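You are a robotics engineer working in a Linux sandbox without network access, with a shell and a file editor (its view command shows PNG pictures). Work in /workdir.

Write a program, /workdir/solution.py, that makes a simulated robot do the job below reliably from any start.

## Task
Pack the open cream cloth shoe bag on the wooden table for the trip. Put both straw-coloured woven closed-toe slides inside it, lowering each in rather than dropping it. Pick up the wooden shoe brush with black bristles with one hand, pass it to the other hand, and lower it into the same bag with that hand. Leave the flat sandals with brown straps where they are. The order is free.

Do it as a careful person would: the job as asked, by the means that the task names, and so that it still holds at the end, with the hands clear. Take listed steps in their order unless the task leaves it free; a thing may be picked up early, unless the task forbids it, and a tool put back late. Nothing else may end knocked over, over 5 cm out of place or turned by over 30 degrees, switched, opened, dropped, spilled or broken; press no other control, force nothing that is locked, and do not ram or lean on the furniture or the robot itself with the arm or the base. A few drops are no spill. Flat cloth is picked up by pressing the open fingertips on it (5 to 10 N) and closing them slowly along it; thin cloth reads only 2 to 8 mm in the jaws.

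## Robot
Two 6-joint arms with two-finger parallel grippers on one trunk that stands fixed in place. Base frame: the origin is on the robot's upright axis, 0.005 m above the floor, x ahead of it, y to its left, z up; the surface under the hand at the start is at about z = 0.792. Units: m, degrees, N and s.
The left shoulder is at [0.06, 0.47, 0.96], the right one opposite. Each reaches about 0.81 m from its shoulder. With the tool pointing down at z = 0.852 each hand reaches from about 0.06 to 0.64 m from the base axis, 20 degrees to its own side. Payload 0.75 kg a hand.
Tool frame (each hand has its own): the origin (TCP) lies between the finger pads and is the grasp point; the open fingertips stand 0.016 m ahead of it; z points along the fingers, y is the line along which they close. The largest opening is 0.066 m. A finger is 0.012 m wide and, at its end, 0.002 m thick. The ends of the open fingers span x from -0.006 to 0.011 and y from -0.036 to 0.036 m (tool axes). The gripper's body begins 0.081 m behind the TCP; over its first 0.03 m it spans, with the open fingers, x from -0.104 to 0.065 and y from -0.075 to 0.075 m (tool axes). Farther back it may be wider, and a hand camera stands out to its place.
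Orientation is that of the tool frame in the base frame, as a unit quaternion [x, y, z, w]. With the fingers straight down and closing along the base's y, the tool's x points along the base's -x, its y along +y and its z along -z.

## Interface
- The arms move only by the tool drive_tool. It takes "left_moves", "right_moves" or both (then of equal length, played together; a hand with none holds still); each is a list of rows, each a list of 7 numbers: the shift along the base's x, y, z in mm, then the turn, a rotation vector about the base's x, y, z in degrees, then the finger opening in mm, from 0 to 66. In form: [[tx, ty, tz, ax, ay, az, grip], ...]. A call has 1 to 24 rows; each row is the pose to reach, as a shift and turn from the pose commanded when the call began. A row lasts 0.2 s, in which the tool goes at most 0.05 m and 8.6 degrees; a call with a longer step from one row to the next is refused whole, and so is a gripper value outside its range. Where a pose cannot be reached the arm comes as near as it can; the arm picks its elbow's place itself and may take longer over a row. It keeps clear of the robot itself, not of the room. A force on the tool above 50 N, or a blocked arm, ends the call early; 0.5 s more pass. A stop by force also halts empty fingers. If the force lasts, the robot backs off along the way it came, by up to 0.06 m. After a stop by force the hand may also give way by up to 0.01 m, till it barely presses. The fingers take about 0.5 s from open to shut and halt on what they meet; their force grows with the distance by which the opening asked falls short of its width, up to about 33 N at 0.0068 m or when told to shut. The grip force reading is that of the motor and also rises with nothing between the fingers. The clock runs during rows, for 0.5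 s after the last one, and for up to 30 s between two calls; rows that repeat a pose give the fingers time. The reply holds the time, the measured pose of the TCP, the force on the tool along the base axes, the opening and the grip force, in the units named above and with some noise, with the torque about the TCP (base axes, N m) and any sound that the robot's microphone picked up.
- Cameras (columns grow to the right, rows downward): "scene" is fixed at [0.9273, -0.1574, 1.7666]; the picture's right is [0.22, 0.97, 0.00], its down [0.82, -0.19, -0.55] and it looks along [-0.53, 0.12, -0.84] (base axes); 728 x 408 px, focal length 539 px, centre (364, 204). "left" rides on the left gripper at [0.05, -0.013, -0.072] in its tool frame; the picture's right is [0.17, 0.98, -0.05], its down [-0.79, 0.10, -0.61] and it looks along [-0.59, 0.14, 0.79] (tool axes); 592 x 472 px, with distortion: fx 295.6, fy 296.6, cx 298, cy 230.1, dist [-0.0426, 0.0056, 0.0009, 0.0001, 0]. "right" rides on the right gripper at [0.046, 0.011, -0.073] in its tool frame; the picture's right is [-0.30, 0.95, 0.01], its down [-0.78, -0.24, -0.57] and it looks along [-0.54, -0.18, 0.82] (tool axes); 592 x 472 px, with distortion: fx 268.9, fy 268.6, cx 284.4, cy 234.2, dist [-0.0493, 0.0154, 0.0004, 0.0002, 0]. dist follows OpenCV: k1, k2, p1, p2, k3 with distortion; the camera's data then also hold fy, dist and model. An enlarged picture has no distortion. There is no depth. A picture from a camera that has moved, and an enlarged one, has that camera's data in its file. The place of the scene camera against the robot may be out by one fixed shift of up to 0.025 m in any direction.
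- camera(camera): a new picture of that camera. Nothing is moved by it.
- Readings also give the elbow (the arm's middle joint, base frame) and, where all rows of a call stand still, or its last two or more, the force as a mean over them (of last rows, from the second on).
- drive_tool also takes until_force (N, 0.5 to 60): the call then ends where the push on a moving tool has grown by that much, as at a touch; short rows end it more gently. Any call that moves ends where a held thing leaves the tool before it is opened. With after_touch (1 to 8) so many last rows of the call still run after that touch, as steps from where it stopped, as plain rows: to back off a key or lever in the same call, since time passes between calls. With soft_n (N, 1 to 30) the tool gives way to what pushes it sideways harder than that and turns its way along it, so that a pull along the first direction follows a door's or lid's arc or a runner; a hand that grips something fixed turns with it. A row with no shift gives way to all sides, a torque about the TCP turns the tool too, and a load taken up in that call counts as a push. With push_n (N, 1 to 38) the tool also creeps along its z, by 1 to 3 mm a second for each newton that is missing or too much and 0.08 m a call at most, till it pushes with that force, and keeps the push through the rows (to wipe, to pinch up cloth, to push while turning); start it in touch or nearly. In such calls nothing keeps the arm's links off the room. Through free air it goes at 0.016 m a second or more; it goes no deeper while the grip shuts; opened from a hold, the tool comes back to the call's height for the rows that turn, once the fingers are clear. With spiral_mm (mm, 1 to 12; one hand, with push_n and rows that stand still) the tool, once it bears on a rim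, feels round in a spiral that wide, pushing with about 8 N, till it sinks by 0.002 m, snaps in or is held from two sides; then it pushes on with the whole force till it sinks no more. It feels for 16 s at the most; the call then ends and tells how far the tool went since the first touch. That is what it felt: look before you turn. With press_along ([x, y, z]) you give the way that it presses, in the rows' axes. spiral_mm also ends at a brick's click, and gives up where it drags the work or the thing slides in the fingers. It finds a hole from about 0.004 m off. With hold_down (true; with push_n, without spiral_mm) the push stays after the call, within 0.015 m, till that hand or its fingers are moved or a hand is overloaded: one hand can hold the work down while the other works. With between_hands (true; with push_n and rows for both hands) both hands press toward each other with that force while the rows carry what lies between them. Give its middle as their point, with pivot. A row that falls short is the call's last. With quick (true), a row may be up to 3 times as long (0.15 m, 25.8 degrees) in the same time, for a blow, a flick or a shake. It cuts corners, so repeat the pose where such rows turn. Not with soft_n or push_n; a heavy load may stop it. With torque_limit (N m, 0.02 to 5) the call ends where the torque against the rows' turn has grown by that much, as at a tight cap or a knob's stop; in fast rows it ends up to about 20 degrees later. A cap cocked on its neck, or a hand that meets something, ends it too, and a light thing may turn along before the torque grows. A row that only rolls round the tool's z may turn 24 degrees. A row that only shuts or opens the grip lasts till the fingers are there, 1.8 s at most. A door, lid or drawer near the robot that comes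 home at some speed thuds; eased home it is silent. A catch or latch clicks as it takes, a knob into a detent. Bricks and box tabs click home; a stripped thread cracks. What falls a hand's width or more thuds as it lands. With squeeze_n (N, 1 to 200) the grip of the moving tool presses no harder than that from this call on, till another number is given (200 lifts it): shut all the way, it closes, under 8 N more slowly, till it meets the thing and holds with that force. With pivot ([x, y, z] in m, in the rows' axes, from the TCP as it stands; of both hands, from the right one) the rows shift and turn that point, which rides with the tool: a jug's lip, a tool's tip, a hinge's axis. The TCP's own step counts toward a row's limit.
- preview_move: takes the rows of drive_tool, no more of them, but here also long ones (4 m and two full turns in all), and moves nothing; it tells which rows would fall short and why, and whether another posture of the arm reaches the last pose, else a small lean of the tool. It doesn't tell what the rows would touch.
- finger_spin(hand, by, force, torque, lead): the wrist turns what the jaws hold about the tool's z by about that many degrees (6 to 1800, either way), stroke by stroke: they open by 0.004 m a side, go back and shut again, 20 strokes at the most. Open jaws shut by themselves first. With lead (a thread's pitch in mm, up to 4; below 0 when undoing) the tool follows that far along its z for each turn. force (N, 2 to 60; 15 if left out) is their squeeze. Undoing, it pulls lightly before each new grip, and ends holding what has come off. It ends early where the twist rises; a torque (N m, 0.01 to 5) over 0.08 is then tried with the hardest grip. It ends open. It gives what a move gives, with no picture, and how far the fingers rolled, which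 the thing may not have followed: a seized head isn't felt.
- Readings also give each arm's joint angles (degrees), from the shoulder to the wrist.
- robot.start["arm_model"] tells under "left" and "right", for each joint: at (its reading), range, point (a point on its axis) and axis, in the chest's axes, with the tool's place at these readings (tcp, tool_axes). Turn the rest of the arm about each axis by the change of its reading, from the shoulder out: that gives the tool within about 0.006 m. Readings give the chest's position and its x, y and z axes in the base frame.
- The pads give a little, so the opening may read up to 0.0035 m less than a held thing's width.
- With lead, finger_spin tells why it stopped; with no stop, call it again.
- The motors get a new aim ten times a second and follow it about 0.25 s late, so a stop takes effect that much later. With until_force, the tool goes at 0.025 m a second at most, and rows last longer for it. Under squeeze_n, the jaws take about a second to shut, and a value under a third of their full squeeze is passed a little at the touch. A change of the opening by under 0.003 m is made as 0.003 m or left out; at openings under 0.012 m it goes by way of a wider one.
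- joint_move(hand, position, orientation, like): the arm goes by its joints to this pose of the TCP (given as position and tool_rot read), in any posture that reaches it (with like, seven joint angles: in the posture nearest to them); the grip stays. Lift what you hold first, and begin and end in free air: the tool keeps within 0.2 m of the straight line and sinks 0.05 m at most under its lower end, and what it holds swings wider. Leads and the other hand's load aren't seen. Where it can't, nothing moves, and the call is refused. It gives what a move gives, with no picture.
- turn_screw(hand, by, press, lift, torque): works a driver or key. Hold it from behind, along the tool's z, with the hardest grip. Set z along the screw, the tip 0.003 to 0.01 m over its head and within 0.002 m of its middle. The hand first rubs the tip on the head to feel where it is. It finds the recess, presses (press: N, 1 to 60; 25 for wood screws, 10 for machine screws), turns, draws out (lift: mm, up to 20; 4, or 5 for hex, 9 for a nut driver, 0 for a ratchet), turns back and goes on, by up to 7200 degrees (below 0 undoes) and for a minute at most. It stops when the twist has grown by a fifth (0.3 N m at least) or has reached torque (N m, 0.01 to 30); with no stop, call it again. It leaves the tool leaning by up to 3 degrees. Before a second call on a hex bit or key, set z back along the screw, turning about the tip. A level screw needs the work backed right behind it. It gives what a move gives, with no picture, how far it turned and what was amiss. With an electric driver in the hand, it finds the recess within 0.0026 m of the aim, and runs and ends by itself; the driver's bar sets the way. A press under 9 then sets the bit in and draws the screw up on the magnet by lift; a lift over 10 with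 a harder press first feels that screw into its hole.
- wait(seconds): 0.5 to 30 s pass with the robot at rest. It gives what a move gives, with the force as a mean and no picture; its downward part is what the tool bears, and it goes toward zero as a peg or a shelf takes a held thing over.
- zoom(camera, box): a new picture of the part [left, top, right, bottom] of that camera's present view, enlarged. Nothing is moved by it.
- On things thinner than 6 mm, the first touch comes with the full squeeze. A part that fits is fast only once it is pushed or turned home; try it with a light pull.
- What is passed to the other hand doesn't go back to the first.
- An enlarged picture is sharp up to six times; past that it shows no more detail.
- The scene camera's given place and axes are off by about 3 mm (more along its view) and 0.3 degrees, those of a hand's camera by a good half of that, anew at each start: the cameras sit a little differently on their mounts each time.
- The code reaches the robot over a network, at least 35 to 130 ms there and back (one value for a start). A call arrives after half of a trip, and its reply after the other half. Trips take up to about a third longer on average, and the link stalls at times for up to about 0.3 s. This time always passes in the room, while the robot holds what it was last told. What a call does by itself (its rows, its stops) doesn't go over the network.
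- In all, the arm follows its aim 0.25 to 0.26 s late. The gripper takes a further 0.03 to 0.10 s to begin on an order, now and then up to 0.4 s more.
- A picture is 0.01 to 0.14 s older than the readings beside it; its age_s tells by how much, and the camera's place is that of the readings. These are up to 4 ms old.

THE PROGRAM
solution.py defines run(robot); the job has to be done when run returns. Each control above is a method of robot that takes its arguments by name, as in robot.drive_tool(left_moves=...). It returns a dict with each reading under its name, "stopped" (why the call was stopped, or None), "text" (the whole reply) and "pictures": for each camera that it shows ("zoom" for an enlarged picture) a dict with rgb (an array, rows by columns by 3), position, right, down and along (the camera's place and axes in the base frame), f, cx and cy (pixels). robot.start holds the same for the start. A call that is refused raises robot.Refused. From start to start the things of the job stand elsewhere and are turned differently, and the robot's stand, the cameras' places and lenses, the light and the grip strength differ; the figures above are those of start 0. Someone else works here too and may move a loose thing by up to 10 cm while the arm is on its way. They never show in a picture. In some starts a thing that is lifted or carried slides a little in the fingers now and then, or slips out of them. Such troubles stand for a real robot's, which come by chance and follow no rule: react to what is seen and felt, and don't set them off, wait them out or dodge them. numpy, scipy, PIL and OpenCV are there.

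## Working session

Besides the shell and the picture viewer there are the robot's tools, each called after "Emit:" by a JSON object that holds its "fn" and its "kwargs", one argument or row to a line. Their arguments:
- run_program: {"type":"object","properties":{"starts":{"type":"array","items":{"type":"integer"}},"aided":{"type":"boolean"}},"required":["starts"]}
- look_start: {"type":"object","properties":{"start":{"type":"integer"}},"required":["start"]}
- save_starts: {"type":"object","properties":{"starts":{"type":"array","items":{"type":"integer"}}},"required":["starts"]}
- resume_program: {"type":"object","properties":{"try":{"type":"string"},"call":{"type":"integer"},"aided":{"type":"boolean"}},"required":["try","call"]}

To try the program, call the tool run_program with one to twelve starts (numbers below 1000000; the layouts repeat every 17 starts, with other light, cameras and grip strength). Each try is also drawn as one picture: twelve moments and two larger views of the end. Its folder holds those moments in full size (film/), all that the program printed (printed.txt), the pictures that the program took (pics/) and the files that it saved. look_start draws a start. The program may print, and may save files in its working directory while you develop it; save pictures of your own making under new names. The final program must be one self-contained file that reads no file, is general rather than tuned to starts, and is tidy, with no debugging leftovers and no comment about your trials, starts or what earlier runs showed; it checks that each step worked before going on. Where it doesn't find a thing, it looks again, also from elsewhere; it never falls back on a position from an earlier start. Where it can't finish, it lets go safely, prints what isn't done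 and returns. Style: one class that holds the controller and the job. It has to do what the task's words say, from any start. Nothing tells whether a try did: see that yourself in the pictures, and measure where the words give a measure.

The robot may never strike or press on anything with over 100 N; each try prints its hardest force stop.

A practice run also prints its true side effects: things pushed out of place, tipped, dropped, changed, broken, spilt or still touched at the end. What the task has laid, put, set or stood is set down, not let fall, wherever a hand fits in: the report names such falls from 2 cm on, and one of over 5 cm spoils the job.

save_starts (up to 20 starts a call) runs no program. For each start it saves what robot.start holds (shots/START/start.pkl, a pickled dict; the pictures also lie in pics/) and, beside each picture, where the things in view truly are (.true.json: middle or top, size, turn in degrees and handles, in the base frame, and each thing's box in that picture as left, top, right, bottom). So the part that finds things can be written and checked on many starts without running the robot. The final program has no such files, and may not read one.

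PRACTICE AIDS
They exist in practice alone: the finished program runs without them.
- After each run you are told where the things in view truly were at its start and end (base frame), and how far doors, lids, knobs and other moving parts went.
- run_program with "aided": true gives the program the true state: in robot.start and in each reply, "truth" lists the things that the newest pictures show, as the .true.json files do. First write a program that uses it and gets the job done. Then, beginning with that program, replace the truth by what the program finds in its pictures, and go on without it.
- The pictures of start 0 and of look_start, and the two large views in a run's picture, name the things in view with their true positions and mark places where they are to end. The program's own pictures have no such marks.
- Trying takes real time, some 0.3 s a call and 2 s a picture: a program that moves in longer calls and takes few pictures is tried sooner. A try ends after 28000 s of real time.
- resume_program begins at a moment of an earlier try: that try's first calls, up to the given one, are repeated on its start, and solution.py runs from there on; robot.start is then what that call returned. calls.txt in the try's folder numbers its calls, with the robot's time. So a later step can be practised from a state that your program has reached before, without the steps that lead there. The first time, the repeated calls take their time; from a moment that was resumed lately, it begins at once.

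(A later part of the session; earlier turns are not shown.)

```bash
cd /workdir && sed -n 1,420p solution.py
```

```text
"""Pack both woven slides and the shoe brush into the cloth shoe bag.

The table's wood grain ties the hands' pictures to the scene picture, which gives the table's height and the
joints' errors. Outline models of the things are then fitted to the pictures. A slide is pinched by a side
wall and lowered in heel first; the brush goes from the left hand to the right and is laid across the heels.
Lengths are in metres and angles in degrees.
"""
from itertools import product
from types import SimpleNamespace

import cv2
import numpy as np
from scipy.interpolate import PchipInterpolator
from scipy.ndimage import gaussian_filter, map_coordinates
from scipy.optimize import least_squares
from scipy.spatial.transform import Rotation

UP = np.array([0.0, 0.0, 1.0])
DOWN = Rotation.from_quat([0, 1, 0, 0])
CORNER, FAR_CORNER = np.array([0.05, -0.9]), np.array([1.0, 0.75])  # the part of the table that is mapped
GRAIN_CELL, CELL = 0.0015, 0.005
SHOULDER = {"left": np.array([0.06, 0.47, 0.96]), "right": np.array([0.06, -0.47, 0.96])}
ARM_LENGTH, HAND_LENGTH, ROLL_RANGE = 0.606, 0.2, 172
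EASY_REACH, FULL_REACH = 0.555, 0.585  # from the shoulder to the wrist
DECK_FRONT, DECK_TOP = 0.19, 0.87  # the plate that the arms stand on, with some room to spare
HAND_CORNERS = np.array([[0.065, 0.04, -0.11], [-0.115, 0.03, -0.1], [0, 0.08, -0.09]])
JOINT_DOUBT = np.array([0.8, 0.5, 0, 0.7, 2.5, 1.5, 2.5])  # how far each joint's reading may be off
FRICTION = np.array([0.3, 1.05, 0.55])  # by so much the waist, the shoulder and the elbow trail their aim

# Stands of a hand: x, distance from the middle, height over the table, turn toward the middle, camera's nod.
ASIDE = (0.26, 0.42, 0.33, 11, 0)
LOOKOUTS = [[(0.22, 0.24, 0.32, 11, 0), (0.38, 0.2, 0.32, 11, 0)],
            [(0.3, 0.08, 0.3, 11, 0), (0.36, 0.42, 0.33, 0, 20)]]
POSTURES = [(0.3, 0.2, 0.3, -60, 25), (0.3, 0.05, 0.2, 90, 0), (0.45, 0.12, 0.29, 168, 33)]

ATTEMPTS = 9
CARRY_HEIGHT = 0.2
LEAST_GAP = {"slide": 0.003, "brush": 0.025}
MOST_SAG = {"slide": 14, "brush": 20}
LEAST_MERIT = {"bag": 0.35, "slide": 0.6, "brush": 0.68}
WIDEST_AT = {"bag": 0.05, "slide": 0.35, "brush": 0.9}  # as a share of the height
ON_TABLE = (0.02, 0.02, 0, 8, 0, 0, 0, 0, 0)  # how far a thing's state may be off
IN_HAND = (0.01, 0.01, 0.01, 5, 10, 5, 0, 0, 0)

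# The bag's two lanes and a heel's way into them: toward the robot and up, as shares of the bag's size, and slant.
# The near wall overhangs, so its lane is filled first, and sideways from the middle.
NEAR, FAR = 1, -1
ENTRY = {NEAR: 0, FAR: -0.15}
WAY_DOWN = {NEAR: [(0.05, 0.3, 8), (0.09, 0.14, 1), (0.21, 0.13, 1), (0.21, -0.03, 0)],
            FAR: [(-0.24, 0.3, 8), (-0.26, -0.03, 0)]}

# Outlines as cross-sections of a unit model: place along it, middle, half width, bottom, top, squareness.
SLIDE = [[-0.50, -0.01, 0.07, 0.19, 0.23, 10], [-0.48, -0.01, 0.21, 0.18, 0.25, 10],
         [-0.44, -0.01, 0.30, 0.18, 0.26, 10], [-0.38, -0.01, 0.36, 0.17, 0.29, 10],
         [-0.25, 0.00, 0.37, 0.18, 0.52, 10], [-0.12, 0.02, 0.37, 0.14, 0.75, 6],
         [-0.02, 0.03, 0.42, 0.09, 0.89, 3.4], [0.10, 0.01, 0.50, 0.08, 0.76, 3.4],
         [0.22, -0.01, 0.50, 0.09, 0.59, 2.9], [0.33, -0.03, 0.39, 0.11, 0.48, 2.7],
         [0.42, -0.06, 0.25, 0.13, 0.41, 2.7], [0.48, -0.07, 0.12, 0.14, 0.32, 2.7],
         [0.50, -0.07, 0.05, 0.13, 0.22, 2.7]]
BRUSH = [[-0.50, 0, 0.36, 0.67, 0.87, 5], [-0.48, 0, 0.47, 0.66, 0.97, 5], [-0.42, 0, 0.5, 0.67, 1, 5],
         [-0.14, 0, 0.5, 0.67, 1, 5], [0.14, 0, 0.5, 0.67, 1, 5],
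         [0.42, 0, 0.5, 0.67, 1, 5], [0.48, 0, 0.47, 0.66, 0.97, 5], [0.50, 0, 0.36, 0.67, 0.87, 5]]
BLOCK = [[x, 0, 0.96 * half, 0.05, top, 8] for x, _, half, _, top, _ in BRUSH]  # the brush on its side or back
BAG = [[-0.50, -0.04, 0.50, 0.08, 1.00, 3], [-0.42, -0.03, 0.55, 0.06, 1.02, 3], [-0.15, -0.02, 0.55, 0, 1.02, 3.5],
       [0.15, -0.01, 0.54, 0, 1.12, 5], [0.42, 0, 0.51, 0.07, 1.22, 9], [0.52, -0.02, 0.47, 0.15, 1.25, 10],
       [0.58, 0, 0.49, 0.65, 1.10, 10], [0.72, 0.01, 0.53, 0.19, 0.38, 10], [0.88, 0, 0.55, 0, 0.02, 10],
       [1.08, 0, 0.55, 0, 0.02, 10], [1.27, 0, 0.50, 0, 0.02, 10]]


# ---------------------------------------------------------------- geometry and cameras

def turn(axis, angle):
    return Rotation.from_euler(axis, angle, degrees=True)


def spin(vector):
    return Rotation.from_rotvec(vector, degrees=True)


def wrap(angle):
    return (angle + 180) % 360 - 180


def heading(vector):
    return np.degrees(np.arctan2(vector[1], vector[0]))


def plane(z, cell=CELL):
    """The points of the map's grid at height z."""
    x, y = np.meshgrid(*(np.arange(a, b, cell) for a, b in zip(CORNER, FAR_CORNER)), indexing="ij")
    return np.stack([x, y, np.full_like(x, z)], -1)


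def make_view(camera, picture, tcp=None):
    """A picture with its camera. Errors of the camera's pose turn about the TCP, if it rides on a hand."""
    eye = np.array(picture["position"], float)
    axes = Rotation.from_matrix([picture["right"], picture["down"], picture["along"]]).as_matrix()
    lens = np.array([[picture["f"], 0, picture["cx"]], [0, picture.get("fy", picture["f"]), picture["cy"]], [0, 0, 1]])
    return SimpleNamespace(
        camera=camera, rgb=picture["rgb"], lens=lens, dist=np.array(picture.get("dist", np.zeros(5)), float),
        eye=eye, axes=axes, given=(eye, axes), pivot=eye if tcp is None else tcp, error=np.zeros(6),
        clear=np.ones(picture["rgb"].shape[:2], np.uint8))


def correct(view, error):
    """Move the camera off its given pose by a rotation vector and a shift."""
    rotation = spin(error[:3]).as_matrix()
    view.error = np.array(error)
    view.eye = view.pivot + rotation @ (view.given[0] - view.pivot) + error[3:]
    view.axes = view.given[1] @ rotation.T


def project(view, points):
    local = (points - view.eye) @ view.axes.T
    flat = local[..., :2] / np.maximum(local[..., 2:], 1e-3)
    radius = np.minimum((flat ** 2).sum(-1, keepdims=True), 3)
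    return flat * (1 + view.dist[0] * radius + view.dist[1] * radius ** 2) * np.diag(view.lens)[:2] + view.lens[:2, 2]


def sight(view, points):
    """Lines of sight to the points, in the camera's axes."""
    return (points - view.eye) @ view.axes.T


def land(view, lines, z):
    """Where lines of sight meet the height z."""
    rays = lines @ view.axes
    return view.eye + rays * (z - view.eye[2]) / rays[..., 2:]


def read(view, image, pixels):
    """The image's values at the pixels; NaN outside the picture and behind the fingers."""
    at = [pixels[..., 1], pixels[..., 0]]
    return np.where(map_coordinates(view.clear, at, order=0), map_coordinates(image, at, np.float32, order=1), np.nan)


def fill_hull(mask, pixels, value=1):
    cv2.fillConvexPoly(mask, cv2.convexHull(np.round(pixels).reshape(-1, 2).astype(np.int32)), value)


def hide_fingers(view, tcp, rotation, gap):
    tip = np.array([[x, y, 0.016] for x in (-0.006, 0.011) for y in (0, 0.003)])
    root = np.array([[x, y, -0.075] for x in (-0.02, 0.021) for y in (0, 0.045)])
    finger = np.linspace(tip, root, 8).reshape(-1, 3) + [0, gap / 2, 0]
    for side in (-1, 1):
        fill_hull(view.clear, project(view, tcp + rotation.apply(finger * [1, side, 1])), 0)
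    view.clear = cv2.erode(view.clear, np.ones((13, 13), np.uint8))


def colour_logs(view):
    """Lightness, red over green and green over blue, as logarithms."""
    logs = np.log(cv2.GaussianBlur(view.rgb.astype(np.float32), None, 1.0) + 8)
    return logs[..., 1], logs[..., 0] - logs[..., 1], logs[..., 1] - logs[..., 2]


def table_samples(view, z, ahead):
    """The colours that the view shows on the table, up to so far ahead of the robot."""
    points = plane(z, 0.01)
    pixels = project(view, points[(points[..., 0] > 0.22) & (points[..., 0] < ahead) & (abs(points[..., 1]) < 0.7)])
    samples = np.array([read(view, layer, pixels) for layer in colour_logs(view)]).T
    return samples[samples[:, 0] > np.log(35)]


def grade_colours(view, z, wood):
    """Give the view its colour maps, counted from the table's colour in that camera and at this exposure."""
    samples = table_samples(view, z, 0.85)
    samples = samples[(np.abs(samples[:, 1:] - wood[1:]) < 0.07).all(1)]
    view.wood = np.r_[np.median(samples[:, 0]) if len(samples) > 30 else wood[0], wood[1:]]
    view.light, view.red, view.yellow = (a - np.float32(b) for a, b in zip(colour_logs(view), view.wood))
    view.gold = view.yellow + 0.3 * view.light
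    view.bare = ((view.gold < 0.13) & (view.gold > -0.3) & (np.abs(view.red + 0.13 * view.light) < 0.09)
                 & (view.light > -1.0) & (view.light < 0.45))


# ---------------------------------------------------------------- calibration on the wood grain

def grain(view, z):
    """The table's grain as seen from above, evened out in contrast, and where it shows."""
    pixels = project(view, plane(z, GRAIN_CELL)).astype(np.float32)
    grey = cv2.cvtColor(view.rgb, cv2.COLOR_RGB2GRAY).astype(np.float32)
    grey = cv2.GaussianBlur(grey, None, view.lens[0, 0] * GRAIN_CELL / max(view.eye[2] - z, 0.05) / 3)
    logs = np.log(cv2.remap(grey, pixels, None, cv2.INTER_LINEAR) + 10)
    detail = cv2.GaussianBlur(logs, None, 0.9) - cv2.GaussianBlur(logs, None, 3.5)
    shows = cv2.remap(cv2.medianBlur(view.bare * view.clear, 7), pixels, None, cv2.INTER_NEAREST)
    shows = cv2.erode(shows * (np.abs(detail) < 0.1), np.ones((7, 7), np.uint8)).astype(np.float32)
    detail *= shows
    contrast = np.sqrt(cv2.GaussianBlur(detail ** 2, None, 8) / (cv2.GaussianBlur(shows, None, 8) + 1e-3))
    return np.array([detail / (contrast + 0.003), shows])


def match_grain(view, scene, z, search):
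    """Pairs of lines of sight, of the view and of the scene camera, to the same spots of grain."""
    half, span = 20, int(search / GRAIN_CELL)
    pattern, shows = grain(view, z)
    reference = np.pad(scene.grain[0] / np.maximum(scene.grain[1], 1) ** 0.8, half + span)
    pattern = np.pad(pattern, half)
    cover = cv2.blur(shows, (2 * half + 1,) * 2, borderType=cv2.BORDER_CONSTANT)
    step = max(6, int(np.sqrt((cover > 0.55).sum() / 250)))
    pairs = []
    for i, j in np.argwhere(cover[::step, ::step] > 0.55) * step:
        patch = pattern[i:i + 2 * half + 1, j:j + 2 * half + 1]
        window = reference[i:i + 2 * (half + span) + 1, j:j + 2 * (half + span) + 1]
        score = cv2.matchTemplate(window, patch, cv2.TM_CCORR) / ((patch ** 2).sum() + 50)
        a, b = np.unravel_index(score.argmax(), score.shape)
        if score[a, b] > 0.25 and 0 < min(a, b) and max(a, b) < 2 * span:
            peak = np.array([score[a - 1:a + 2, b], score[a, b - 1:b + 2]])
            fine = (peak[:, 0] - peak[:, 2]) / (2 * (peak[:, 0] + peak[:, 2] - 2 * peak[:, 1]) - 1e-9)
            pairs.append([[i, j], fine + [i + a - span, j + b - span]])
    pairs = np.reshape(pairs, (-1, 2, 2))
    if len(pairs) >= 8:
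        agree = cv2.findHomography(pairs[:, 0], pairs[:, 1], cv2.RANSAC, min(2.5, 1 + span / 20))[1]
        pairs = pairs[agree.ravel() > 0]
    spots = np.concatenate([pairs * GRAIN_CELL + CORNER, np.full((len(pairs), 2, 1), z)], -1)
    return sight(view, spots[:, 0]), sight(scene, spots[:, 1])


def mismatch(view, scene, z):
    """How far the view and the scene camera disagree on their common spots, in millimetres, outliers damped."""
    gaps = (land(view, view.ties[0], z) - land(scene, view.ties[1], z))[:, :2].ravel() * 1000
    return gaps / (1 + gaps ** 2) ** 0.3 / 2


def register(view, scene, z, doubt, search):
    """Correct a hand's view by the grain, given the doubt in its turn and place. Tells whether that worked."""
    expected, doubt = view.error, np.repeat(doubt, 3)

    def residuals(x):
        correct(view, expected + x * doubt)
        return np.r_[mismatch(view, scene, z), x]

    x = np.zeros(6)
    for reach in (search, 0.009):
        view.ties = match_grain(view, scene, z, reach)
        if len(view.ties[0]) < 12:
            break
        x = least_squares(residuals, x, max_nfev=30).x
        correct(view, expected + x * doubt)
    worked = len(view.ties[0]) >= 30 and np.abs(x).max() < 3.5 and np.abs(mismatch(view, scene, z)).mean() < 0.35
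    if not worked:
        correct(view, expected)
    return worked


def calibrate(views, scene, z):
    """Settle the scene camera and the registered views together. Returns the table's height and the joints' errors."""
    doubt = np.repeat([[0.25, 0.02]] + [[0.2, 0.0015]] * len(views), 3, axis=1)

    def apply(x):
        offsets = dict(zip(SHOULDER, x[1:15].reshape(2, 7) * JOINT_DOUBT))
        errors = [np.zeros(6)] + [view.jacobian @ offsets[view.camera] for view in views]
        for view, error in zip([scene] + views, errors + x[15:].reshape(-1, 6) * doubt):
            correct(view, error)
        return z + x[0] / 100, offsets

    def residuals(x):
        height = apply(x)[0]
        return np.concatenate([x[1:]] + [mismatch(view, scene, height) for view in views])

    table, offsets = apply(least_squares(residuals, np.zeros(15 + doubt.size), max_nfev=25).x)
    scene.grain = sum(grain(view, table) for view in [scene] + views)
    return table, offsets


# ---------------------------------------------------------------- outline models and their fit

def loft(profile):
    """A unit model as rings of points, from its cross-sections."""
    profile = np.array(profile)
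    x = np.interp(np.linspace(0, len(profile) - 1, 49), range(len(profile)), profile[:, 0])
    middle, half, low, high, square = PchipInterpolator(profile[:, 0], profile[:, 1:])(x).T[..., None]
    y, z = np.cos(np.linspace(0, np.pi, 21)), np.abs(np.sin(np.linspace(0, np.pi, 21)))
    radius = (np.abs(y) ** square + z ** square) ** (-1 / square)
    y, z = y * radius, z * radius
    return np.stack(np.broadcast_arrays(x[:, None], middle + half * y, low + (high - low) * z), -1)


def make_thing(name, profile, look, size, z):
    """A thing's state is its foot's middle (3), its yaw, pitch and roll (3) and its length, width and height (3)."""
    return SimpleNamespace(name=name, mesh=loft(profile), look=look, state=np.r_[0, 0, z, 0, 0, 0, size], score=0.0)


def moved(thing, place, yaw, mirror=1):
    state = np.r_[place, thing.state[len(place):3], yaw, thing.state[4:]]
    return SimpleNamespace(**{**vars(thing), "state": state, "mesh": thing.mesh * [1, mirror, 1]})


def frame(state):
    return turn("ZYX", state[3:6])


def placed(state, points):
    """Points of a unit model in the base frame."""
    return (np.asarray(points) * state[6:]) @ frame(state).as_matrix().T + state[:3]


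def sagged(thing, angle):
    """A held thing pitched about the fingers, and slid down in them a little as it goes."""
    result = moved(thing, [], thing.state[3])
    result.state[[2, 4]] += -0.0007 * min(angle, 20), angle
    result.state[:3] += frame(thing.state).apply(thing.hold[0]) - frame(result.state).apply(thing.hold[0])
    return result


def silhouette(view, thing):
    mask = np.zeros_like(view.clear)
    pixels = project(view, placed(thing.state, thing.mesh))
    for i in range(len(pixels) - 1):
        fill_hull(mask, pixels[i:i + 2])
    return mask, pixels


def find_edges(view, thing, look, search):
    """For model points on the thing's outline: the outward direction, the edge found along it, and its strength."""
    mask, pixels = silhouette(view, thing)
    points, pixels = thing.mesh.reshape(-1, 3), pixels.reshape(-1, 2)
    soft = cv2.GaussianBlur(mask.astype(np.float32), None, 2)
    depth = np.nan_to_num(read(view, soft, pixels), nan=1)
    order = np.argsort(depth)[:np.count_nonzero(depth < 0.72)]
    order = order[np.unique(pixels[order] // 4, axis=0, return_index=True)[1]]
    points, pixels = points[order], pixels[order]
    outward = -np.stack([read(view, slope, pixels) for slope in np.gradient(soft)[::-1]], -1)
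    outward /= np.linalg.norm(outward, axis=1, keepdims=True) + 1e-9
    span = search * view.lens[0, 0] / np.maximum(sight(view, placed(thing.state, points))[:, 2:], 0.05)
    steps = np.linspace(-1, 1, 33)
    line = pixels[:, None] + (np.maximum(span, 4) * steps)[..., None] * outward[:, None]
    stride = np.clip(span / 8, 1, 2.5)[..., None] * outward[:, None]
    drop = sum(read(view, look, line - k * stride) - read(view, look, line + k * stride) for k in (0.7, 1.5, 3)) / 3
    seen = np.isfinite(drop[:, 10:-10]).all(1)
    best = (np.nan_to_num(drop) * (1 - 0.5 * steps ** 2)).argmax(1)
    rows = np.arange(len(best))
    return points[seen], outward[seen], line[rows, best][seen], np.nan_to_num(drop[rows, best])[seen]


def edge_gaps(view, state, edges):
    """How far the outline lies outside the edges found, in metres."""
    points, outward, found, _ = edges
    points = placed(state, points)
    return ((project(view, points) - found) * outward).sum(1) * sight(view, points)[:, 2] / view.lens[0, 0]


def fit(thing, views, doubt, searches=(0.025, 0.015, 0.008, 0.005), look=None):
    """The thing moved onto its edges in the views. Its score is the share of its outline that lies on an edge."""
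    doubt, first = np.array(doubt, float), thing.state
    thing = SimpleNamespace(**vars(thing))
    looks, x = [look(view, thing) if look else thing.look(view) for view in views], np.zeros(len(doubt))
    for search in searches:
        edges = [find_edges(view, thing, image, search) for view, image in zip(views, looks)]
        weight = np.clip(np.concatenate([e[3] for e in edges]) / 0.06 - 0.5, 0, 1)

        def gaps(x):
            return np.concatenate([edge_gaps(v, first + x * doubt, e) for v, e in zip(views, edges)]) * 4 / search

        def residuals(x):
            apart = gaps(x)
            return np.r_[weight * apart / (1 + apart ** 2) ** 0.33, x]

        x = least_squares(residuals, x, max_nfev=12).x
        thing.state = first + x * doubt
    thing.score = (weight * (np.abs(gaps(x)) < 2)).sum() / max(len(weight), 25)
    return thing


def golden(view):
    return view.gold


def straw(view):
    return np.clip(view.gold + 0.1 * np.clip(view.light, -1, 1), -0.15, 0.45)


def bristly(view):
    return np.clip(np.maximum(view.yellow, -1.3 * view.red - 0.5 * np.maximum(view.light, -0.15)), 0, 0.3)


def cream(view):
    return np.clip(0.3 * view.light - view.red, 0, 0.45)


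def own_colours(view, thing):
    """The thing's usual look, helped by the colours that are commoner within its outline than round it."""
    within = silhouette(view, thing)[0]
    around = cv2.dilate(within, np.ones((61, 61), np.uint8)) - within
    bins = np.clip(np.stack([6 * view.light, 40 * view.red, 30 * view.yellow]) + 16, 0, 31).astype(int)
    shares = []
    for mask in (within * view.clear > 0, around * view.clear > 0):
        counts = np.histogramdd(bins[:, mask].T, 32, [(0, 32)] * 3)[0]
        shares.append(gaussian_filter(counts / max(mask.sum(), 1), 0.7))
    return 0.24 * (shares[0] / (sum(shares) + 1e-5))[tuple(bins)] + 0.5 * thing.look(view)


def fuse(layers):
    """The mean of the layers that know a value; zero where none does."""
    return np.nansum(layers, 0) / np.maximum(np.isfinite(layers).sum(0), 1)


def footprint(thing, corner, shape):
    mask = np.zeros(shape, np.uint8)
    fill_hull(mask, (placed(thing.state, thing.mesh)[..., 1::-1] - corner[::-1]) / CELL)
    return mask


def propose(model, views, level, count):
    """Copies of the model where the views' edges, laid over each other from above, best follow its footprint."""
    points = plane(model.state[2] + level * model.state[8])
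    slopes = np.array([np.gradient(read(view, model.look(view), project(view, points))) for view in views])
    slopes = fuse(slopes / np.sqrt((slopes ** 2).sum(1, keepdims=True) + 0.05 ** 2))
    half = int(np.linalg.norm(model.mesh * model.state[6:], axis=-1).max() / CELL) + 5
    yaws, scores = np.arange(0, 360, 4), []
    for yaw in yaws:
        inside = footprint(moved(model, [0, 0], yaw), np.full(2, -half * CELL), (2 * half + 1,) * 2)
        rim = np.array(np.gradient(cv2.GaussianBlur(inside.astype(float), None, 1)))
        rim /= np.hypot(*rim).sum()
        scores.append(sum(cv2.filter2D(a, -1, b, borderType=cv2.BORDER_CONSTANT) for a, b in zip(slopes, rim)))
    best, things = np.max(scores, 0), []
    while len(things) < count and best.max() > 0.03:
        i, j = np.unravel_index(best.argmax(), best.shape)
        things.append(moved(model, CORNER + CELL * np.array([i, j]), yaws[np.argmax([s[i, j] for s in scores])]))
        cv2.circle(best, (int(j), int(i)), int(0.3 * model.state[6] / CELL), 0, -1)
    return things
```

```bash
cd /workdir && sed -n 420,760p solution.py
```

```text
def percentiles(views, look, points, shares):
    values = np.concatenate([read(view, look(view), project(view, points)).ravel() for view in views])
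    return np.nanpercentile(np.r_[values, 0], shares)


def merit(thing, views):
    """The fit's score; less if under two views show the thing, for straps or no tan insole, or for no dark bristles."""
    whole = placed(thing.state, thing.mesh[6:43, 5:16])
    shown = sum(np.isfinite(read(view, view.light, project(view, whole))).mean() for view in views)
    faults = []
    if thing.name == "slide":
        vamp = percentiles(views, lambda view: view.red + 0.13 * view.light, whole[19:34], [50, 95])
        faults = [np.ptp(vamp) - 0.15, 0.19 - percentiles(views, lambda view: view.yellow, whole, 90)]
    if thing.name == "brush":
        body = placed(thing.state, [thing.mesh * [0.95, 0.9, share] for share in (0.2, 0.9)])
        bristles, wood = percentiles(views, straw, body, [3, 92])
        faults = [min(bristles + 0.08, 0.1), 0.22 - wood]
    return thing.score * min(shown / 2, 1) - 3 * sum(max(fault, 0) for fault in faults)


def find(model, views):
    """The things like the model that stand on the table, best first."""
    doubt = np.r_[0.03, 0.03, 0, 10, 0, 0, 0.015 * model.state[6:]]
    ways = list(product((0, 180), (1, -1))) if model.name == "slide" else [(0, 1)]
    fits, found = [], []
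    for guess in propose(model, views, WIDEST_AT[model.name], 10):
        if model.name == "bag":
            guess = fit(guess, views, doubt, [0.04])
        best = max((fit(moved(guess, [], guess.state[3] + about, mirror), views, doubt) for about, mirror in ways),
                   key=lambda thing: thing.score)
        best.score = merit(fit(best, views, doubt / 3, (0.008, 0.005), own_colours), views)
        fits.append(best)
    for thing in sorted(fits, key=lambda thing: -thing.score):
        apart = all(np.linalg.norm(thing.state[:2] - other.state[:2]) > 0.06 for other in found)
        if apart and thing.score > LEAST_MERIT[model.name]:
            found.append(thing)
    return found


def clearance(views, z, without):
    """For each point of the map, how far the table is seen to be bare all round it, leaving out one thing."""
    bare = fuse([read(view, view.bare.astype(np.float32), project(view, plane(z))) for view in views]) > 0.2
    own = cv2.dilate(footprint(without, CORNER, bare.shape), np.ones((13, 13), np.uint8))
    return cv2.distanceTransform(cv2.medianBlur(bare | own, 5), cv2.DIST_L2, 5) * CELL


def lookup(table_map, points):
    return map_coordinates(table_map, np.moveaxis((points[..., :2] - CORNER) / CELL, -1, 0), order=1)


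# ---------------------------------------------------------------- the arms and their grasps

def jacobian(arm, angles):
    """The tool's turn and shift for one degree of each joint."""
    points, axes = np.array([*arm["point"], arm["tcp"]]), np.array(arm["axis"])
    for i, angle in enumerate(np.subtract(angles, arm["at"])):
        rotation = spin(angle * axes[i])
        points[i:], axes[i:] = points[i] + rotation.apply(points[i:] - points[i]), rotation.apply(axes[i:])
    return np.c_[axes, np.radians(np.cross(axes, points[-1] - points[:-1]))].T


def wrist(hand, position, rotation):
    """The wrist's place for a tool pose, counted from the shoulder."""
    return position - SHOULDER[hand] - HAND_LENGTH * rotation.apply(UP)


def arm_angles(hand, position, rotation):
    """The waist's heading, the upper arm's rise and the forearm's rise against the upper arm, for a tool pose."""
    arm = wrist(hand, position, rotation)
    length = np.linalg.norm(arm)
    bend = np.degrees(np.arccos(min(length / ARM_LENGTH, 1)))
    return np.array([heading(arm), np.degrees(np.arcsin(arm[2] / length)) + bend, -2 * bend])


def wrist_roll(hand, position, rotation):
    waist, upper, lower = arm_angles(hand, position, rotation)
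    return (turn("ZY", [waist, 90 - upper - lower]).inv() * rotation).as_euler("ZYZ", degrees=True)[2]


def meets_deck(position, rotation):
    hull = np.linspace([0, 0.036, 0.016], HAND_CORNERS, 9).reshape(-1, 3)
    x, _, z = (position + rotation.apply(np.r_[hull, hull * [1, -1, 1]])).T
    return np.any((x < DECK_FRONT) & (z < DECK_TOP))


def turned(position, rotation, vector, centre):
    return centre + spin(vector).apply(position - centre), spin(vector) * rotation


def row_between(start, end):
    return np.r_[1000 * (end[0] - start[0]), (end[1] * start[1].inv()).as_rotvec(degrees=True)]


def with_lead(hand, pose, lead):
    """The tool pose after the waist, the shoulder and the elbow have turned a little further."""
    waist, upper, _ = arm_angles(hand, *pose)
    hinge = turn("z", waist).apply([0, -1, 0])
    elbow = SHOULDER[hand] + turn("ZY", [waist, -upper]).apply([ARM_LENGTH / 2, 0, 0])
    return turned(*turned(*pose, lead[2] * hinge, elbow), lead[1] * hinge + lead[0] * UP, SHOULDER[hand])


def wall_grasp(slide, side, pitch, flipped=False):
    """A slide's side wall between the fingers: the point on the unit model and the tool's rotation against it.

    It lies as near the balance point as the vamp lets the fingers come, which is nearest on the big toe's side.
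    """
    along = -0.025 if side * slide.mesh[-1, :, 1].mean() > 0 else -0.05
    along -= 0.002 * max(12 - pitch, 0) + 0.02 * flipped
    return (along, 0.33 * side, 0.54), turn("ZXY", [5 * side, 9 * side, -pitch]) * DOWN * turn("z", 180 * flipped)


def end_grasp(hand):
    """That hand's end of the brush's back between the fingers, which slant so that the other hand fits beside them."""
    end, slant = (-1, 42) if hand == "left" else (1, 27)
    return (0.29 * end, 0, 0.75), turn("ZY", [90 + 90 * end, -slant]) * DOWN


# ---------------------------------------------------------------- the controller and the job

class ShoePacker:
    """Poses are pairs of a position and a rotation. A step that fails raises RuntimeError and is tried again."""

    def __init__(self, robot):
        self.robot, self.now = robot, robot.start
        self.opening = {hand: 66 for hand in SHOULDER}
        self.offsets = {hand: np.zeros(7) for hand in SHOULDER}  # the joints' true angles against their readings
        self.lead = {hand: np.zeros(3) for hand in SHOULDER}
        self.missed = {hand: [] for hand in SHOULDER}
        self.reach = FULL_REACH
        self.table = min(self.now[hand + "_position"][2] for hand in SHOULDER) - 0.3  # until it is measured
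        self.scene = self.bag = self.room = None
        self.wood, self.held, self.models = {}, {}, []
        self.brush_hand, self.slides_taken = "left", 0
        self.least_score = None

    # ------------------------------------------------------------ moving

    def reading(self, hand):
        return np.array(self.now[hand + "_position"]), Rotation.from_quat(self.now[hand + "_tool_rot"])

    def jacobian(self, hand):
        return jacobian(self.robot.start["arm_model"][hand], self.now[hand + "_joint angles"])

    def error_at(self, hand, position):
        """The tool's true turn and shift against its readings, were the arm swung toward that position."""
        swing = heading(position - SHOULDER[hand]) - heading(self.reading(hand)[0] - SHOULDER[hand])
        return turn("z", swing).apply((self.jacobian(hand) @ self.offsets[hand]).reshape(2, 3))

    def pose(self, hand):
        position, rotation = self.reading(hand)
        twist, shift = self.error_at(hand, position)
        return position + shift, spin(twist) * rotation

    def as_read(self, hand, position, rotation):
        twist, shift = self.error_at(hand, position)
        return position - shift, spin(-twist) * rotation

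    def leant(self, hand, position, rotation, axis=None, pivot=None, reach=FULL_REACH):
        """The pose leant just so far that the arm reaches it clear of the robot's deck, and the angle of that lean."""
        outward = np.cross(position - SHOULDER[hand], UP)
        axis = outward / np.linalg.norm(outward) if axis is None else axis * np.copysign(1, axis @ outward)
        pivot, pose = position if pivot is None else pivot, (position, rotation)
        for lean in range(56):
            if np.linalg.norm(wrist(hand, *pose)) > min(reach, self.reach):
                pose = turned(*pose, axis, pivot)
            elif meets_deck(*pose) and lean < 35:
                pose = turned(*pose, [0, 1, 0], pivot)
            else:
                break
        return *pose, lean

    def drive(self, hand, rows):
        """Play the rows and make sure that what was held still is. Tells whether they ran to their end."""
        self.now = self.robot.drive_tool(**{hand + "_moves": [[*map(float, row), self.opening[hand]] for row in rows]})
        if self.now["stopped"]:
            self.lead[hand] = np.zeros(3)
        for holder, thing in list(self.held.items()):
            if self.now[holder + "_finger_gap"] < LEAST_GAP[thing.name]:
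                del self.held[holder]
                raise RuntimeError(f"the {thing.name} is not in the {holder} hand")
        return not self.now["stopped"]

    def grip(self, hand, opening):
        self.opening[hand] = min(opening, 66)
        self.drive(hand, np.zeros((3, 6)))

    def path(self, hand, position, rotation, pace):
        """Poses, as they will be read, on the straight way to a true pose, within the arm's reach and roll range."""
        position, rotation, _ = self.leant(hand, position, rotation)
        arm = wrist(hand, position, rotation)
        position, rotation = self.as_read(hand, position - arm * max(1 - FULL_REACH / np.linalg.norm(arm), 0), rotation)
        start, attitude = self.reading(hand)
        swing = Rotation.align_vectors([rotation.apply(UP)], [attitude.apply(UP)])[0]
        roll = ((swing * attitude).inv() * rotation).as_rotvec(degrees=True)[2]
        first, last = wrist_roll(hand, start, attitude), wrist_roll(hand, position, rotation)
        if abs(first + wrap(last - first)) < ROLL_RANGE + 15:
            last = first + wrap(last - first)
        waist = heading(wrist(hand, position, rotation)) - heading(wrist(hand, start, attitude))
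        roll += 360 * round((last - first - waist - roll) / 360) + np.clip(last, -ROLL_RANGE, ROLL_RANGE) - last
        swing = swing.as_rotvec(degrees=True)
        count = max(np.linalg.norm(position - start) / 0.022, np.hypot(roll, np.linalg.norm(swing)) / 4.7) / pace
        shares = (1 - np.cos(np.linspace(0, np.pi, max(int(count) + 2, 5)))) / 2
        return [(start + share * (position - start), spin(share * swing) * attitude * turn("z", share * roll))
                for share in shares]

    def travel(self, hand, path):
        """Follow a path. The joints' aims run ahead by as much as their friction holds them back."""
        first, aims = self.lead[hand], path[:1]
        for pose, change in zip(path[1:], np.diff([arm_angles(hand, *pose) for pose in path], axis=0)):
            change = np.clip(5 * change, -0.7 * FRICTION, 0.7 * FRICTION)
            self.lead[hand] = np.clip(self.lead[hand] + change, -FRICTION, FRICTION)
            aims.append(with_lead(hand, pose, self.lead[hand] - first))
        return all(self.drive(hand, [row_between(aims[i], aim) for aim in aims[i + 1:i + 25]])
                   for i in range(0, len(aims) - 1, 24))

    def move(self, hand, position, rotation=None, pace=1.0):
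        """Go to a true pose. A stretched arm's friction reads as a force: if stopped so, go on slower, bent more."""
        rotation = self.pose(hand)[1] if rotation is None else rotation
        for _ in range(5):
            if self.travel(hand, self.path(hand, position, rotation, pace)):
                return
            if np.linalg.norm(wrist(hand, *self.reading(hand))) < EASY_REACH:
                break
            self.reach, pace = max(self.reach - 0.01, EASY_REACH), min(pace, 0.3)
        raise RuntimeError(f"the {hand} arm {self.now['stopped']}")

    def rise(self, hand, height=CARRY_HEIGHT):
        position = self.pose(hand)[0]
        if position[2] < self.table + height - 0.02:
            self.move(hand, np.r_[position[:2], self.table + height], pace=0.6)

    def stand(self, hand, x, y, height, yaw, nod):
        """Take an empty hand to one of its stands."""
        side = np.sign(SHOULDER[hand][1])
        position = np.array([x, side * y, self.table + height])
        if np.linalg.norm(self.pose(hand)[0] - position) > 0.03 or self.opening[hand] < 66:
            self.rise(hand)
            self.opening[hand] = 66
            self.move(hand, position, turn("ZY", [-side * yaw, nod]) * DOWN)

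    def park(self, hand):
        """Take an empty hand aside, gaining height over the table's middle first."""
        if self.pose(hand)[0][2] < self.table + 0.26:
            self.stand(hand, *LOOKOUTS[0][0])
        self.stand(hand, *ASIDE)

    # ------------------------------------------------------------ seeing

    def picture(self, camera):
        picture = self.robot.camera(camera=camera)["pictures"][camera]
        if camera == "scene":
            return make_view(camera, picture)
        position, rotation = self.reading(camera)
        view = make_view(camera, picture, position)
        view.jacobian = self.jacobian(camera)
        hide_fingers(view, position, rotation, self.now[camera + "_finger_gap"])
        return view

    def look(self, camera):
        view = self.picture(camera)
        correct(view, self.scene.error if camera == "scene" else view.jacobian @ self.offsets[camera])
        grade_colours(view, self.table, self.wood[camera])
        return view

    def tour(self, stands, take):
        """A view by each hand from each of the stands, and last one by the scene camera."""
        views = []
        for hand in SHOULDER:
            for stand in stands:
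                self.stand(hand, *stand)
                views.append(take(hand))
            self.park(hand)
        return views + [take("scene")]

    def measure_table(self):
        """Find the table's height and colour, the joints' errors and the scene camera's true pose."""
        *views, scene = every = self.tour(LOOKOUTS[0] + POSTURES + LOOKOUTS[1], self.picture)
        for camera in (*SHOULDER, "scene"):
            samples = [table_samples(view, self.table, 0.5) for view in every if view.camera == camera]
            self.wood[camera] = np.median(np.concatenate(samples), 0)
        for view in every:
            grade_colours(view, self.table, self.wood[view.camera])
        scene.bare = (scene.gold < 0.2) & (scene.light > -1)  # the grain shows in glare too
        scene.grain, tied = grain(scene, self.table), {}
        for i, view in list(enumerate(views)) * 2:
            if i not in tied and register(view, scene, self.table, (4, 0.04), 0.07) and len(view.ties[0]) > 45:
                scene.grain += grain(view, self.table)
                tied[i] = view
        tied, table = list(tied.values()), self.table
        for _ in range(3):
            if len({view.camera for view in tied}) < 2:
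                raise RuntimeError("the table's grain is not seen by both hands")
            table, offsets = calibrate(tied, scene, table)
            for view in views:
                correct(view, view.jacobian @ offsets[view.camera])
            tied = [view for view in views if register(view, scene, table, (1.2, 0.006), 0.025)]
        self.scene, self.table, self.offsets = scene, table, offsets
        self.models = [make_thing(name, profile, look, np.multiply(size, table / 0.8), table)
                       for name, profile, look, size in (("bag", BAG, cream, (0.3, 0.21, 0.1)),
                                                         ("slide", SLIDE, straw, (0.27, 0.092, 0.064)),
                                                         ("brush", BRUSH, straw, (0.149, 0.045, 0.042)),
                                                         ("brush", BLOCK, bristly, (0.149, 0.045, 0.042)))]

    def search(self, name, count=1):
        """So many things of that kind outside the bag, looked for from further stands until they are found."""
        views = []
        for stands in (*LOOKOUTS, POSTURES):
            views += self.tour(stands, self.look)
            found = [thing for model in self.models if model.name == name for thing in find(model, views)
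                     if name == "bag" or not self.inside(thing)]
            if len(found) >= count:
                break
        if not found:
            raise RuntimeError(f"no {name} is seen on the table")
        return found[:count], views

    def follow(self, guesses, views, doubt, limit=np.inf):
        """A thing as the views show it, provided that it lies within the limit of the first and likeliest guess."""
        fits = [fit(guess, views, doubt, look=own_colours) for guess in guesses]
        seen = fits[np.argmax([thing.score - 0.04 * i for i, thing in enumerate(fits)])]
        if seen.score < self.least_score or np.linalg.norm(seen.state[:3] - guesses[0].state[:3]) > limit:
            raise RuntimeError(f"the {seen.name} is no longer where it was")
        return seen

    def inspect(self, hand, views):
        """See how the held thing hangs in the fingers."""
        thing = self.carried(hand)
        guesses = [fit(sagged(thing, angle), views, IN_HAND, [0.035, 0.02]) for angle in (0, 15, 40, 65)]
        seen = self.follow(guesses, views, IN_HAND)
        self.note_hold(hand, seen)
        if np.hypot(*wrap(seen.state[3:5] - thing.state[3:5])) > MOST_SAG[thing.name]:
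            raise RuntimeError(f"the {thing.name} has turned in the fingers")

    def watch(self, point):
        """The left hand's view of a point, from the side."""
        position = np.r_[0.28, max(point[1] + 0.36, 0), self.table + 0.32]
        self.move("left", position, turn("ZY", [heading(point - position), -40]) * DOWN)
        return self.look("left")
```

```bash
cd /workdir && sed -n 760,1063p solution.py
```

```text
    def free_spot(self):
        """The roomiest place on the table that both hands reach."""
        spots = np.array(list(product(np.arange(0.29, 0.41, 0.01), np.arange(-0.06, 0.07, 0.02), [self.table])))
        room = np.min([lookup(self.room, spots + [0, y, 0]) for y in np.linspace(-0.1, 0.1, 5)], 0)
        return spots[np.argmax(np.minimum(room, 0.1) - 0.1 * np.abs(spots[:, 1]) - 0.02 * spots[:, 0])]

    # ------------------------------------------------------------ taking, carrying and setting down

    def grasp_pose(self, hand, thing, grasp):
        reach = EASY_REACH if thing.name == "slide" else FULL_REACH
        return self.leant(hand, placed(thing.state, grasp[0]), frame(thing.state) * grasp[1], reach=reach)

    def strain(self, hand, thing, grasp):
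        """By how many degrees the arm falls short of a grasp. One that it has missed before counts as worse."""
        position, rotation, lean = self.grasp_pose(hand, thing, grasp)
        roll = abs(wrist_roll(hand, *self.as_read(hand, position, rotation)))
        misses = sum(np.linalg.norm(position - missed) < 0.02 for missed in self.missed[hand])
        return lean + max(0, roll - ROLL_RANGE) + roll / 180 + 20 * misses

    def note_hold(self, hand, thing):
        position, rotation = self.pose(hand)
        back = frame(thing.state).inv()
        thing.hold = back.apply(position - thing.state[:3]), back * rotation
        self.held[hand] = thing

    def carried(self, hand):
        """The held thing where the hand has it now."""
        thing, (position, rotation) = self.held[hand], self.pose(hand)
        rotation = rotation * thing.hold[1].inv()
        thing.state = np.r_[position - rotation.apply(thing.hold[0]), rotation.as_euler("ZYX", degrees=True),
                            thing.state[6:]]
        return thing

    def close_on(self, hand, thing, grasp):
        """Go the last bit in short steps, which takes out the joints' lag, and shut the fingers."""
        position, rotation, _ = self.grasp_pose(hand, thing, grasp)
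        behind_vamp = frame(thing.state).apply([-0.009 if thing.name == "slide" else 0, 0, 0])
        for back, aside in ((0.035, behind_vamp), (0.009, behind_vamp), (0, 0)):
            self.move(hand, position - back * rotation.apply(UP) + aside, rotation, pace=0.4)
        if np.linalg.norm(self.pose(hand)[0] - position) > 0.008:
            self.missed[hand].append(position)
            raise RuntimeError(f"the {hand} hand does not get to the {thing.name}")
        self.note_hold(hand, moved(thing, [], thing.state[3]))
        point, attitude = self.held[hand].hold
        square = Rotation.align_vectors([grasp[1].apply([0, 1, 0])], [attitude.apply([0, 1, 0])])[0]
        self.held[hand].hold = self.held[hand].first_hold = point, square * attitude
        self.grip(hand, 0)

    def pick(self, hand, thing, grasp):
        """Take a thing off the table, looking at it all the way down."""
        self.stand(hand, *LOOKOUTS[0][0])
        for offset, limit in (([0.05, 0, -0.13], np.inf), ([0.02, 0, -0.05], 0.012), ([0, 0, -0.025], 0.012)):
            position, rotation, _ = self.grasp_pose(hand, thing, grasp)
            self.move(hand, position + rotation.apply(offset) + 0.03 * UP, rotation)
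            thing = self.follow([thing], [self.look(hand)], ON_TABLE, limit)
        self.opening[hand] = 42 if thing.name == "slide" else 66
        self.close_on(hand, thing, grasp)
        self.rise(hand)

    def carry(self, hand, place, rotation, point=(0, 0, 0), pace=0.7):
        """Bring a point of the held thing's underside to a place, with no corner lower. Returns the hand's miss."""
        thing = self.held[hand]
        position = place + rotation.apply(thing.hold[0] - np.multiply(point, thing.state[6:]))
        axis = rotation.apply([1, 0, 0]) if thing.name == "slide" else None
        position, attitude, _ = self.leant(hand, position, rotation * thing.hold[1], axis, place)
        corners = (np.array(list(product((-0.5, 0.5), (-0.42, 0.42), [0]))) - point) * thing.state[6:]
        dip = (attitude * thing.hold[1].inv()).apply(corners)[:, 2].min()
        self.move(hand, position - dip * UP, attitude, pace)
        return self.pose(hand)[0] - position + dip * UP

    def withdraw(self, hand):
        """Open the fingers a little and draw them back."""
        self.grip(hand, 1000 * self.now[hand + "_finger_gap"] + 20)
        position, rotation = self.pose(hand)
        self.move(hand, position - 0.06 * rotation.apply(UP) + 0.03 * UP, pace=0.4)

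    def let_go(self, hand):
        del self.held[hand]
        self.withdraw(hand)
        self.park(hand)

    def laid_out(self, thing):
        """The thing where both hands reach it: a slide's toe and the brush's first end point to the left."""
        thing = moved(thing, self.free_spot(), 90 if thing.name == "slide" else -90)
        thing.state[4:6] = 0
        return thing

    def lay_on_table(self, hand):
        """A thing that sags in the fingers is set down on its lower end first, so that the table levels it."""
        thing = self.held[hand]
        goal = self.laid_out(thing).state
        sag = (thing.first_hold[1] * thing.hold[1].inv()).as_rotvec(degrees=True)
        end = (0.5 * np.sign(round(sag[1])), 0, 0)
        self.rise(hand)
        self.move(hand, goal[:3] + CARRY_HEIGHT * UP + SHOULDER[hand] * [0, 0.2, 0], pace=0.7)
        for height, share, pace in ((0.14, 0, 0.7), (0.03, 1, 0.6), (0.005, 0.5, 0.3), (-0.002, 0, 0.3)):
            thing.hold = thing.hold[0], spin(-share * sag) * thing.first_hold[1]
            self.carry(hand, placed(goal, end) + height * UP, frame(goal) * spin(share * sag), end, pace)
        self.let_go(hand)

    def bring_within_reach(self, thing, hands):
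        if thing.name == "slide":
            grasps = [wall_grasp(thing, *way) for way in product((1, -1), (-15, 0, 15, 28), (False, True))]
        else:
            grasps = [((0, 0, 0.75), turn("YZ", way) * DOWN) for way in product((0, 20, -20), (0, 180))]

        def effort(hand, grasp):
            imbalance = 100 * abs(grasp[0][0])
            return 2 * self.strain(hand, thing, grasp) + self.strain(hand, self.laid_out(thing), grasp) + imbalance

        hand, grasp = min(product(hands, grasps), key=lambda way: effort(*way))
        self.pick(hand, thing, grasp)
        self.lay_on_table(hand)

    # ------------------------------------------------------------ the bag

    def in_bag(self, points):
        """Points in the bag's axes, as shares of its size."""
        return frame(self.bag.state).inv().apply(np.reshape(points, (-1, 3)) - self.bag.state[:3]) / self.bag.state[6:]

    def inside(self, thing):
        return (np.abs(self.in_bag(placed(thing.state, thing.mesh))) < [0.56, 0.58, 1.15]).all(1).mean() > 0.9

    def near_side(self):
        return np.sign(self.in_bag(SHOULDER["right"])[0, 1])

    def bag_point(self, shares):
        """From the middle of the bag's floor: toward its flap, toward the robot and up, as shares of its size."""
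        return placed(self.bag.state, np.multiply(shares, [1, self.near_side(), 1]))

    def look_into_bag(self, along=-0.07):
        self.move("right", self.bag_point([along, 0, 0]) + [-0.135, 0, 0.32], turn("ZY", [168, 35]) * DOWN)
        view = self.look("right")
        self.park("right")
        return view

    def find_bag(self):
        (self.bag,), views = self.search("bag")
        self.bag = fit(self.bag, views + [self.look_into_bag()], np.r_[ON_TABLE[:6], 0.01 * self.bag.state[6:]])

    def colour_in_bag(self, view, look, along, across, height, share):
        """That percentile of a look over a patch of the bag."""
        patch = list(product(np.linspace(*along, 60), np.linspace(*across, 40), [height]))
        return percentiles([view], look, self.bag_point(patch), share)

    def slide_packed(self, lane):
        """Once a slide has been taken for the lane, its straw must show there."""
        if self.slides_taken < (1 if lane == NEAR else 2):
            return False
        view = self.look_into_bag()
        seen = fit(self.bag, [view, self.look("scene")], ON_TABLE)
        if seen.score < 0.3 or np.linalg.norm(seen.state[:3] - self.bag.state[:3]) > 0.02:
            self.find_bag()
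            view = self.look_into_bag()
        cloth = self.colour_in_bag(view, golden, (0.45, 0.6), (-0.3, 0.3), 0.9, 50)
        return self.colour_in_bag(view, golden, (-0.1, 0.2), (0.15 * lane, 0.3 * lane), 0.3, 70) > cloth + 0.14

    def brush_packed(self):
        """Once the brush has changed hands, its dark bristles must show in the bag."""
        return self.brush_hand == "right" and any(
            self.colour_in_bag(self.look_into_bag(along), straw, (-0.55, 0.1), (-0.35, 0.3), 0.4, 1.5) < -0.07
            for along in (0, 0.35))

    # ------------------------------------------------------------ the job

    def take_slide(self, count):
        """The right hand takes the handiest slide by the wall that will lie away from the robot in the bag."""
        side = -self.near_side()

        def effort(slide, pitch):
            return self.strain("right", slide, wall_grasp(slide, side, pitch)) + abs(pitch - 12) / 4

        for _ in range(2):
            slides, views = self.search("slide", count)
            slide, pitch = min(product(slides, (0, 6, 12, 18)), key=lambda way: effort(*way))
            self.room = clearance(views, self.table, slide)
            if effort(slide, pitch) < 16:
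                return self.pick("right", slide, wall_grasp(slide, side, pitch))
            self.bring_within_reach(slide, SHOULDER)
        raise RuntimeError("the slide is out of the right hand's reach")

    def heel_to(self, lane, shares, slant, pace=0.4):
        """Bring the held slide's heel to a point of the bag, toe up by that slant. Returns the hand's miss."""
        roll = 9 * self.near_side() if lane == NEAR else 0  # lifts the gripper's rail off the near rim
        rotation = frame(self.bag.state) * turn("YX", [-slant, roll])
        return self.carry("right", self.bag_point(shares), rotation, (-0.5, 0, 0), pace)

    def bring_over_bag(self, lane):
        """The hold is inspected in front of the bag, and once more if the slide looks different over the opening."""
        front = self.bag_point([0, 1.15, 0])
        for _ in range(2):
            self.move("right", front + CARRY_HEIGHT * UP, pace=0.7)
            self.carry("right", front + 0.16 * UP, frame(self.bag.state))
            self.inspect("right", [self.watch(self.carried("right").state[:3]), self.look("scene")])
            before = self.look("right")
            within = silhouette(before, self.carried("right"))[0] * before.clear > 0
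            self.heel_to(lane, (-0.2, ENTRY[lane], 1.5), 18, 0.7)
            if np.corrcoef(before.light[within], self.look("right").light[within])[0, 1] > 0.55:
                return

    def lower_slide(self, lane):
        """Heel first through the opening, then level into the lane; further out if the slide is held up on the way."""
        end = -0.5 * self.held["right"].state[6] / self.bag.state[6] - 0.015
        way_in = [((-0.21, ENTRY[lane], 0.5), 25), ((end + 0.02, ENTRY[lane], 0.27), 20)]
        for shares, slant in way_in:
            self.heel_to(lane, shares, slant)
        for further in (0, 0.05, 0.1):
            for across, height, slant in WAY_DOWN[lane]:
                miss = self.heel_to(lane, (end, across - further, height), slant, 0.35)
            if miss[2] < 0.023:
                return
            self.move("right", self.pose("right")[0] + 1.3 * miss, pace=0.4)
        for shares, slant in reversed(way_in):
            self.heel_to(lane, shares, slant)
        raise RuntimeError("the slide does not get down to the bag's floor")

    def pack_slide(self, lane):
        self.take_slide(2 if lane == NEAR else 1)
        self.slides_taken += 1
        self.bring_over_bag(lane)
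        self.lower_slide(lane)
        self.let_go("right")

    def take_brush(self, hand):
        """Take the brush by one end, from the side where there is room for the hand."""
        grasp = end_grasp(hand)
        for _ in range(2):
            (brush,), views = self.search("brush")
            self.room = clearance(views, self.table, brush)
            ways = [moved(brush, [], brush.state[3] % 180 - about) for about in (180, 0)]
            for brush in ways:
                position, rotation, _ = self.grasp_pose(hand, brush, grasp)
                body = position - np.outer([0.08, 0.14, 0.2], rotation.apply(UP))
                outward = (position - SHOULDER[hand])[:2] @ rotation.apply(UP)[:2] > 0
                if outward and self.strain(hand, brush, grasp) < 12 and lookup(self.room, body).min() > 0.06:
                    return self.pick(hand, brush, grasp)
            self.bring_within_reach(ways[0], [hand])
        raise RuntimeError("there is no room to take the brush")

    def pass_brush(self):
        """The left hand holds the brush out over the table, and lets go once the right one has the other end."""
        spot = self.free_spot()
        for height in (0.16, 0.05):
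            self.carry("left", spot + height * UP, turn("z", -90))
        self.stand("right", *LOOKOUTS[0][0])
        for back in (0.2, 0.09):
            position, rotation, _ = self.grasp_pose("right", self.carried("left"), end_grasp("right"))
            self.move("right", position - back * rotation.apply(UP), rotation)
        self.inspect("left", [self.look("left"), self.look("right")])
        self.close_on("right", self.carried("left"), end_grasp("right"))
        self.brush_hand = "right"
        self.let_go("left")

    def pack_brush(self):
        """The brush is laid across the slides, tilted like their walls, which slope down to the heels."""
        self.take_brush(self.brush_hand)
        if self.brush_hand == "left":
            self.pass_brush()
        self.rise("right")
        for along, height, slant, pace in ((-0.15, 1.6, 0, 0.7), (-0.17, 0.7, 6, 0.5), (-0.22, 0.3, 13, 0.3)):
            rotation = frame(self.bag.state) * turn("YZ", [-slant, 90 * self.near_side()])
            self.carry("right", self.bag_point([along, -0.12, height]), rotation, pace=pace)
        self.let_go("right")

    def clear_hands(self):
        """Set down whatever is held and take both hands aside."""
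        if len(self.held) == 2:
            self.let_go("right" if self.brush_hand == "left" else "left")
        for hand in sorted(SHOULDER, key=lambda hand: hand in self.held):
            if hand in self.held:
                self.lay_on_table(hand)
            elif self.pose(hand)[0][2] < self.table + 0.12:
                self.withdraw(hand)
            self.park(hand)

    def persist(self, label, step, done, *arguments):
        """Take a step until its result is seen, putting up with poorer pictures each time. Tells whether it is."""
        for tries_left in range(ATTEMPTS, -1, -1):
            self.least_score = 0.15 + 0.35 * tries_left / ATTEMPTS
            try:
                self.clear_hands()
                if done(*arguments):
                    return True
                if tries_left:
                    step(*arguments)
            except (RuntimeError, ValueError, cv2.error, self.robot.Refused) as trouble:
                print(f"While {label}: {trouble}")
        print(f"Not done: {label}")
        return False

    def run(self):
        if (self.persist("measuring the table", self.measure_table, lambda: self.models)
                and self.persist("finding the bag", self.find_bag, lambda: self.bag)):
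            self.persist("packing the first slide", self.pack_slide, self.slide_packed, NEAR)
            self.persist("packing the second slide", self.pack_slide, self.slide_packed, FAR)
            self.persist("packing the brush", self.pack_brush, self.brush_packed)
        else:
            print("Not done: packing the slides and the brush")
        self.persist("clearing the hands", self.clear_hands, lambda: not self.held)


def run(robot):
    ShoePacker(robot).run()
```

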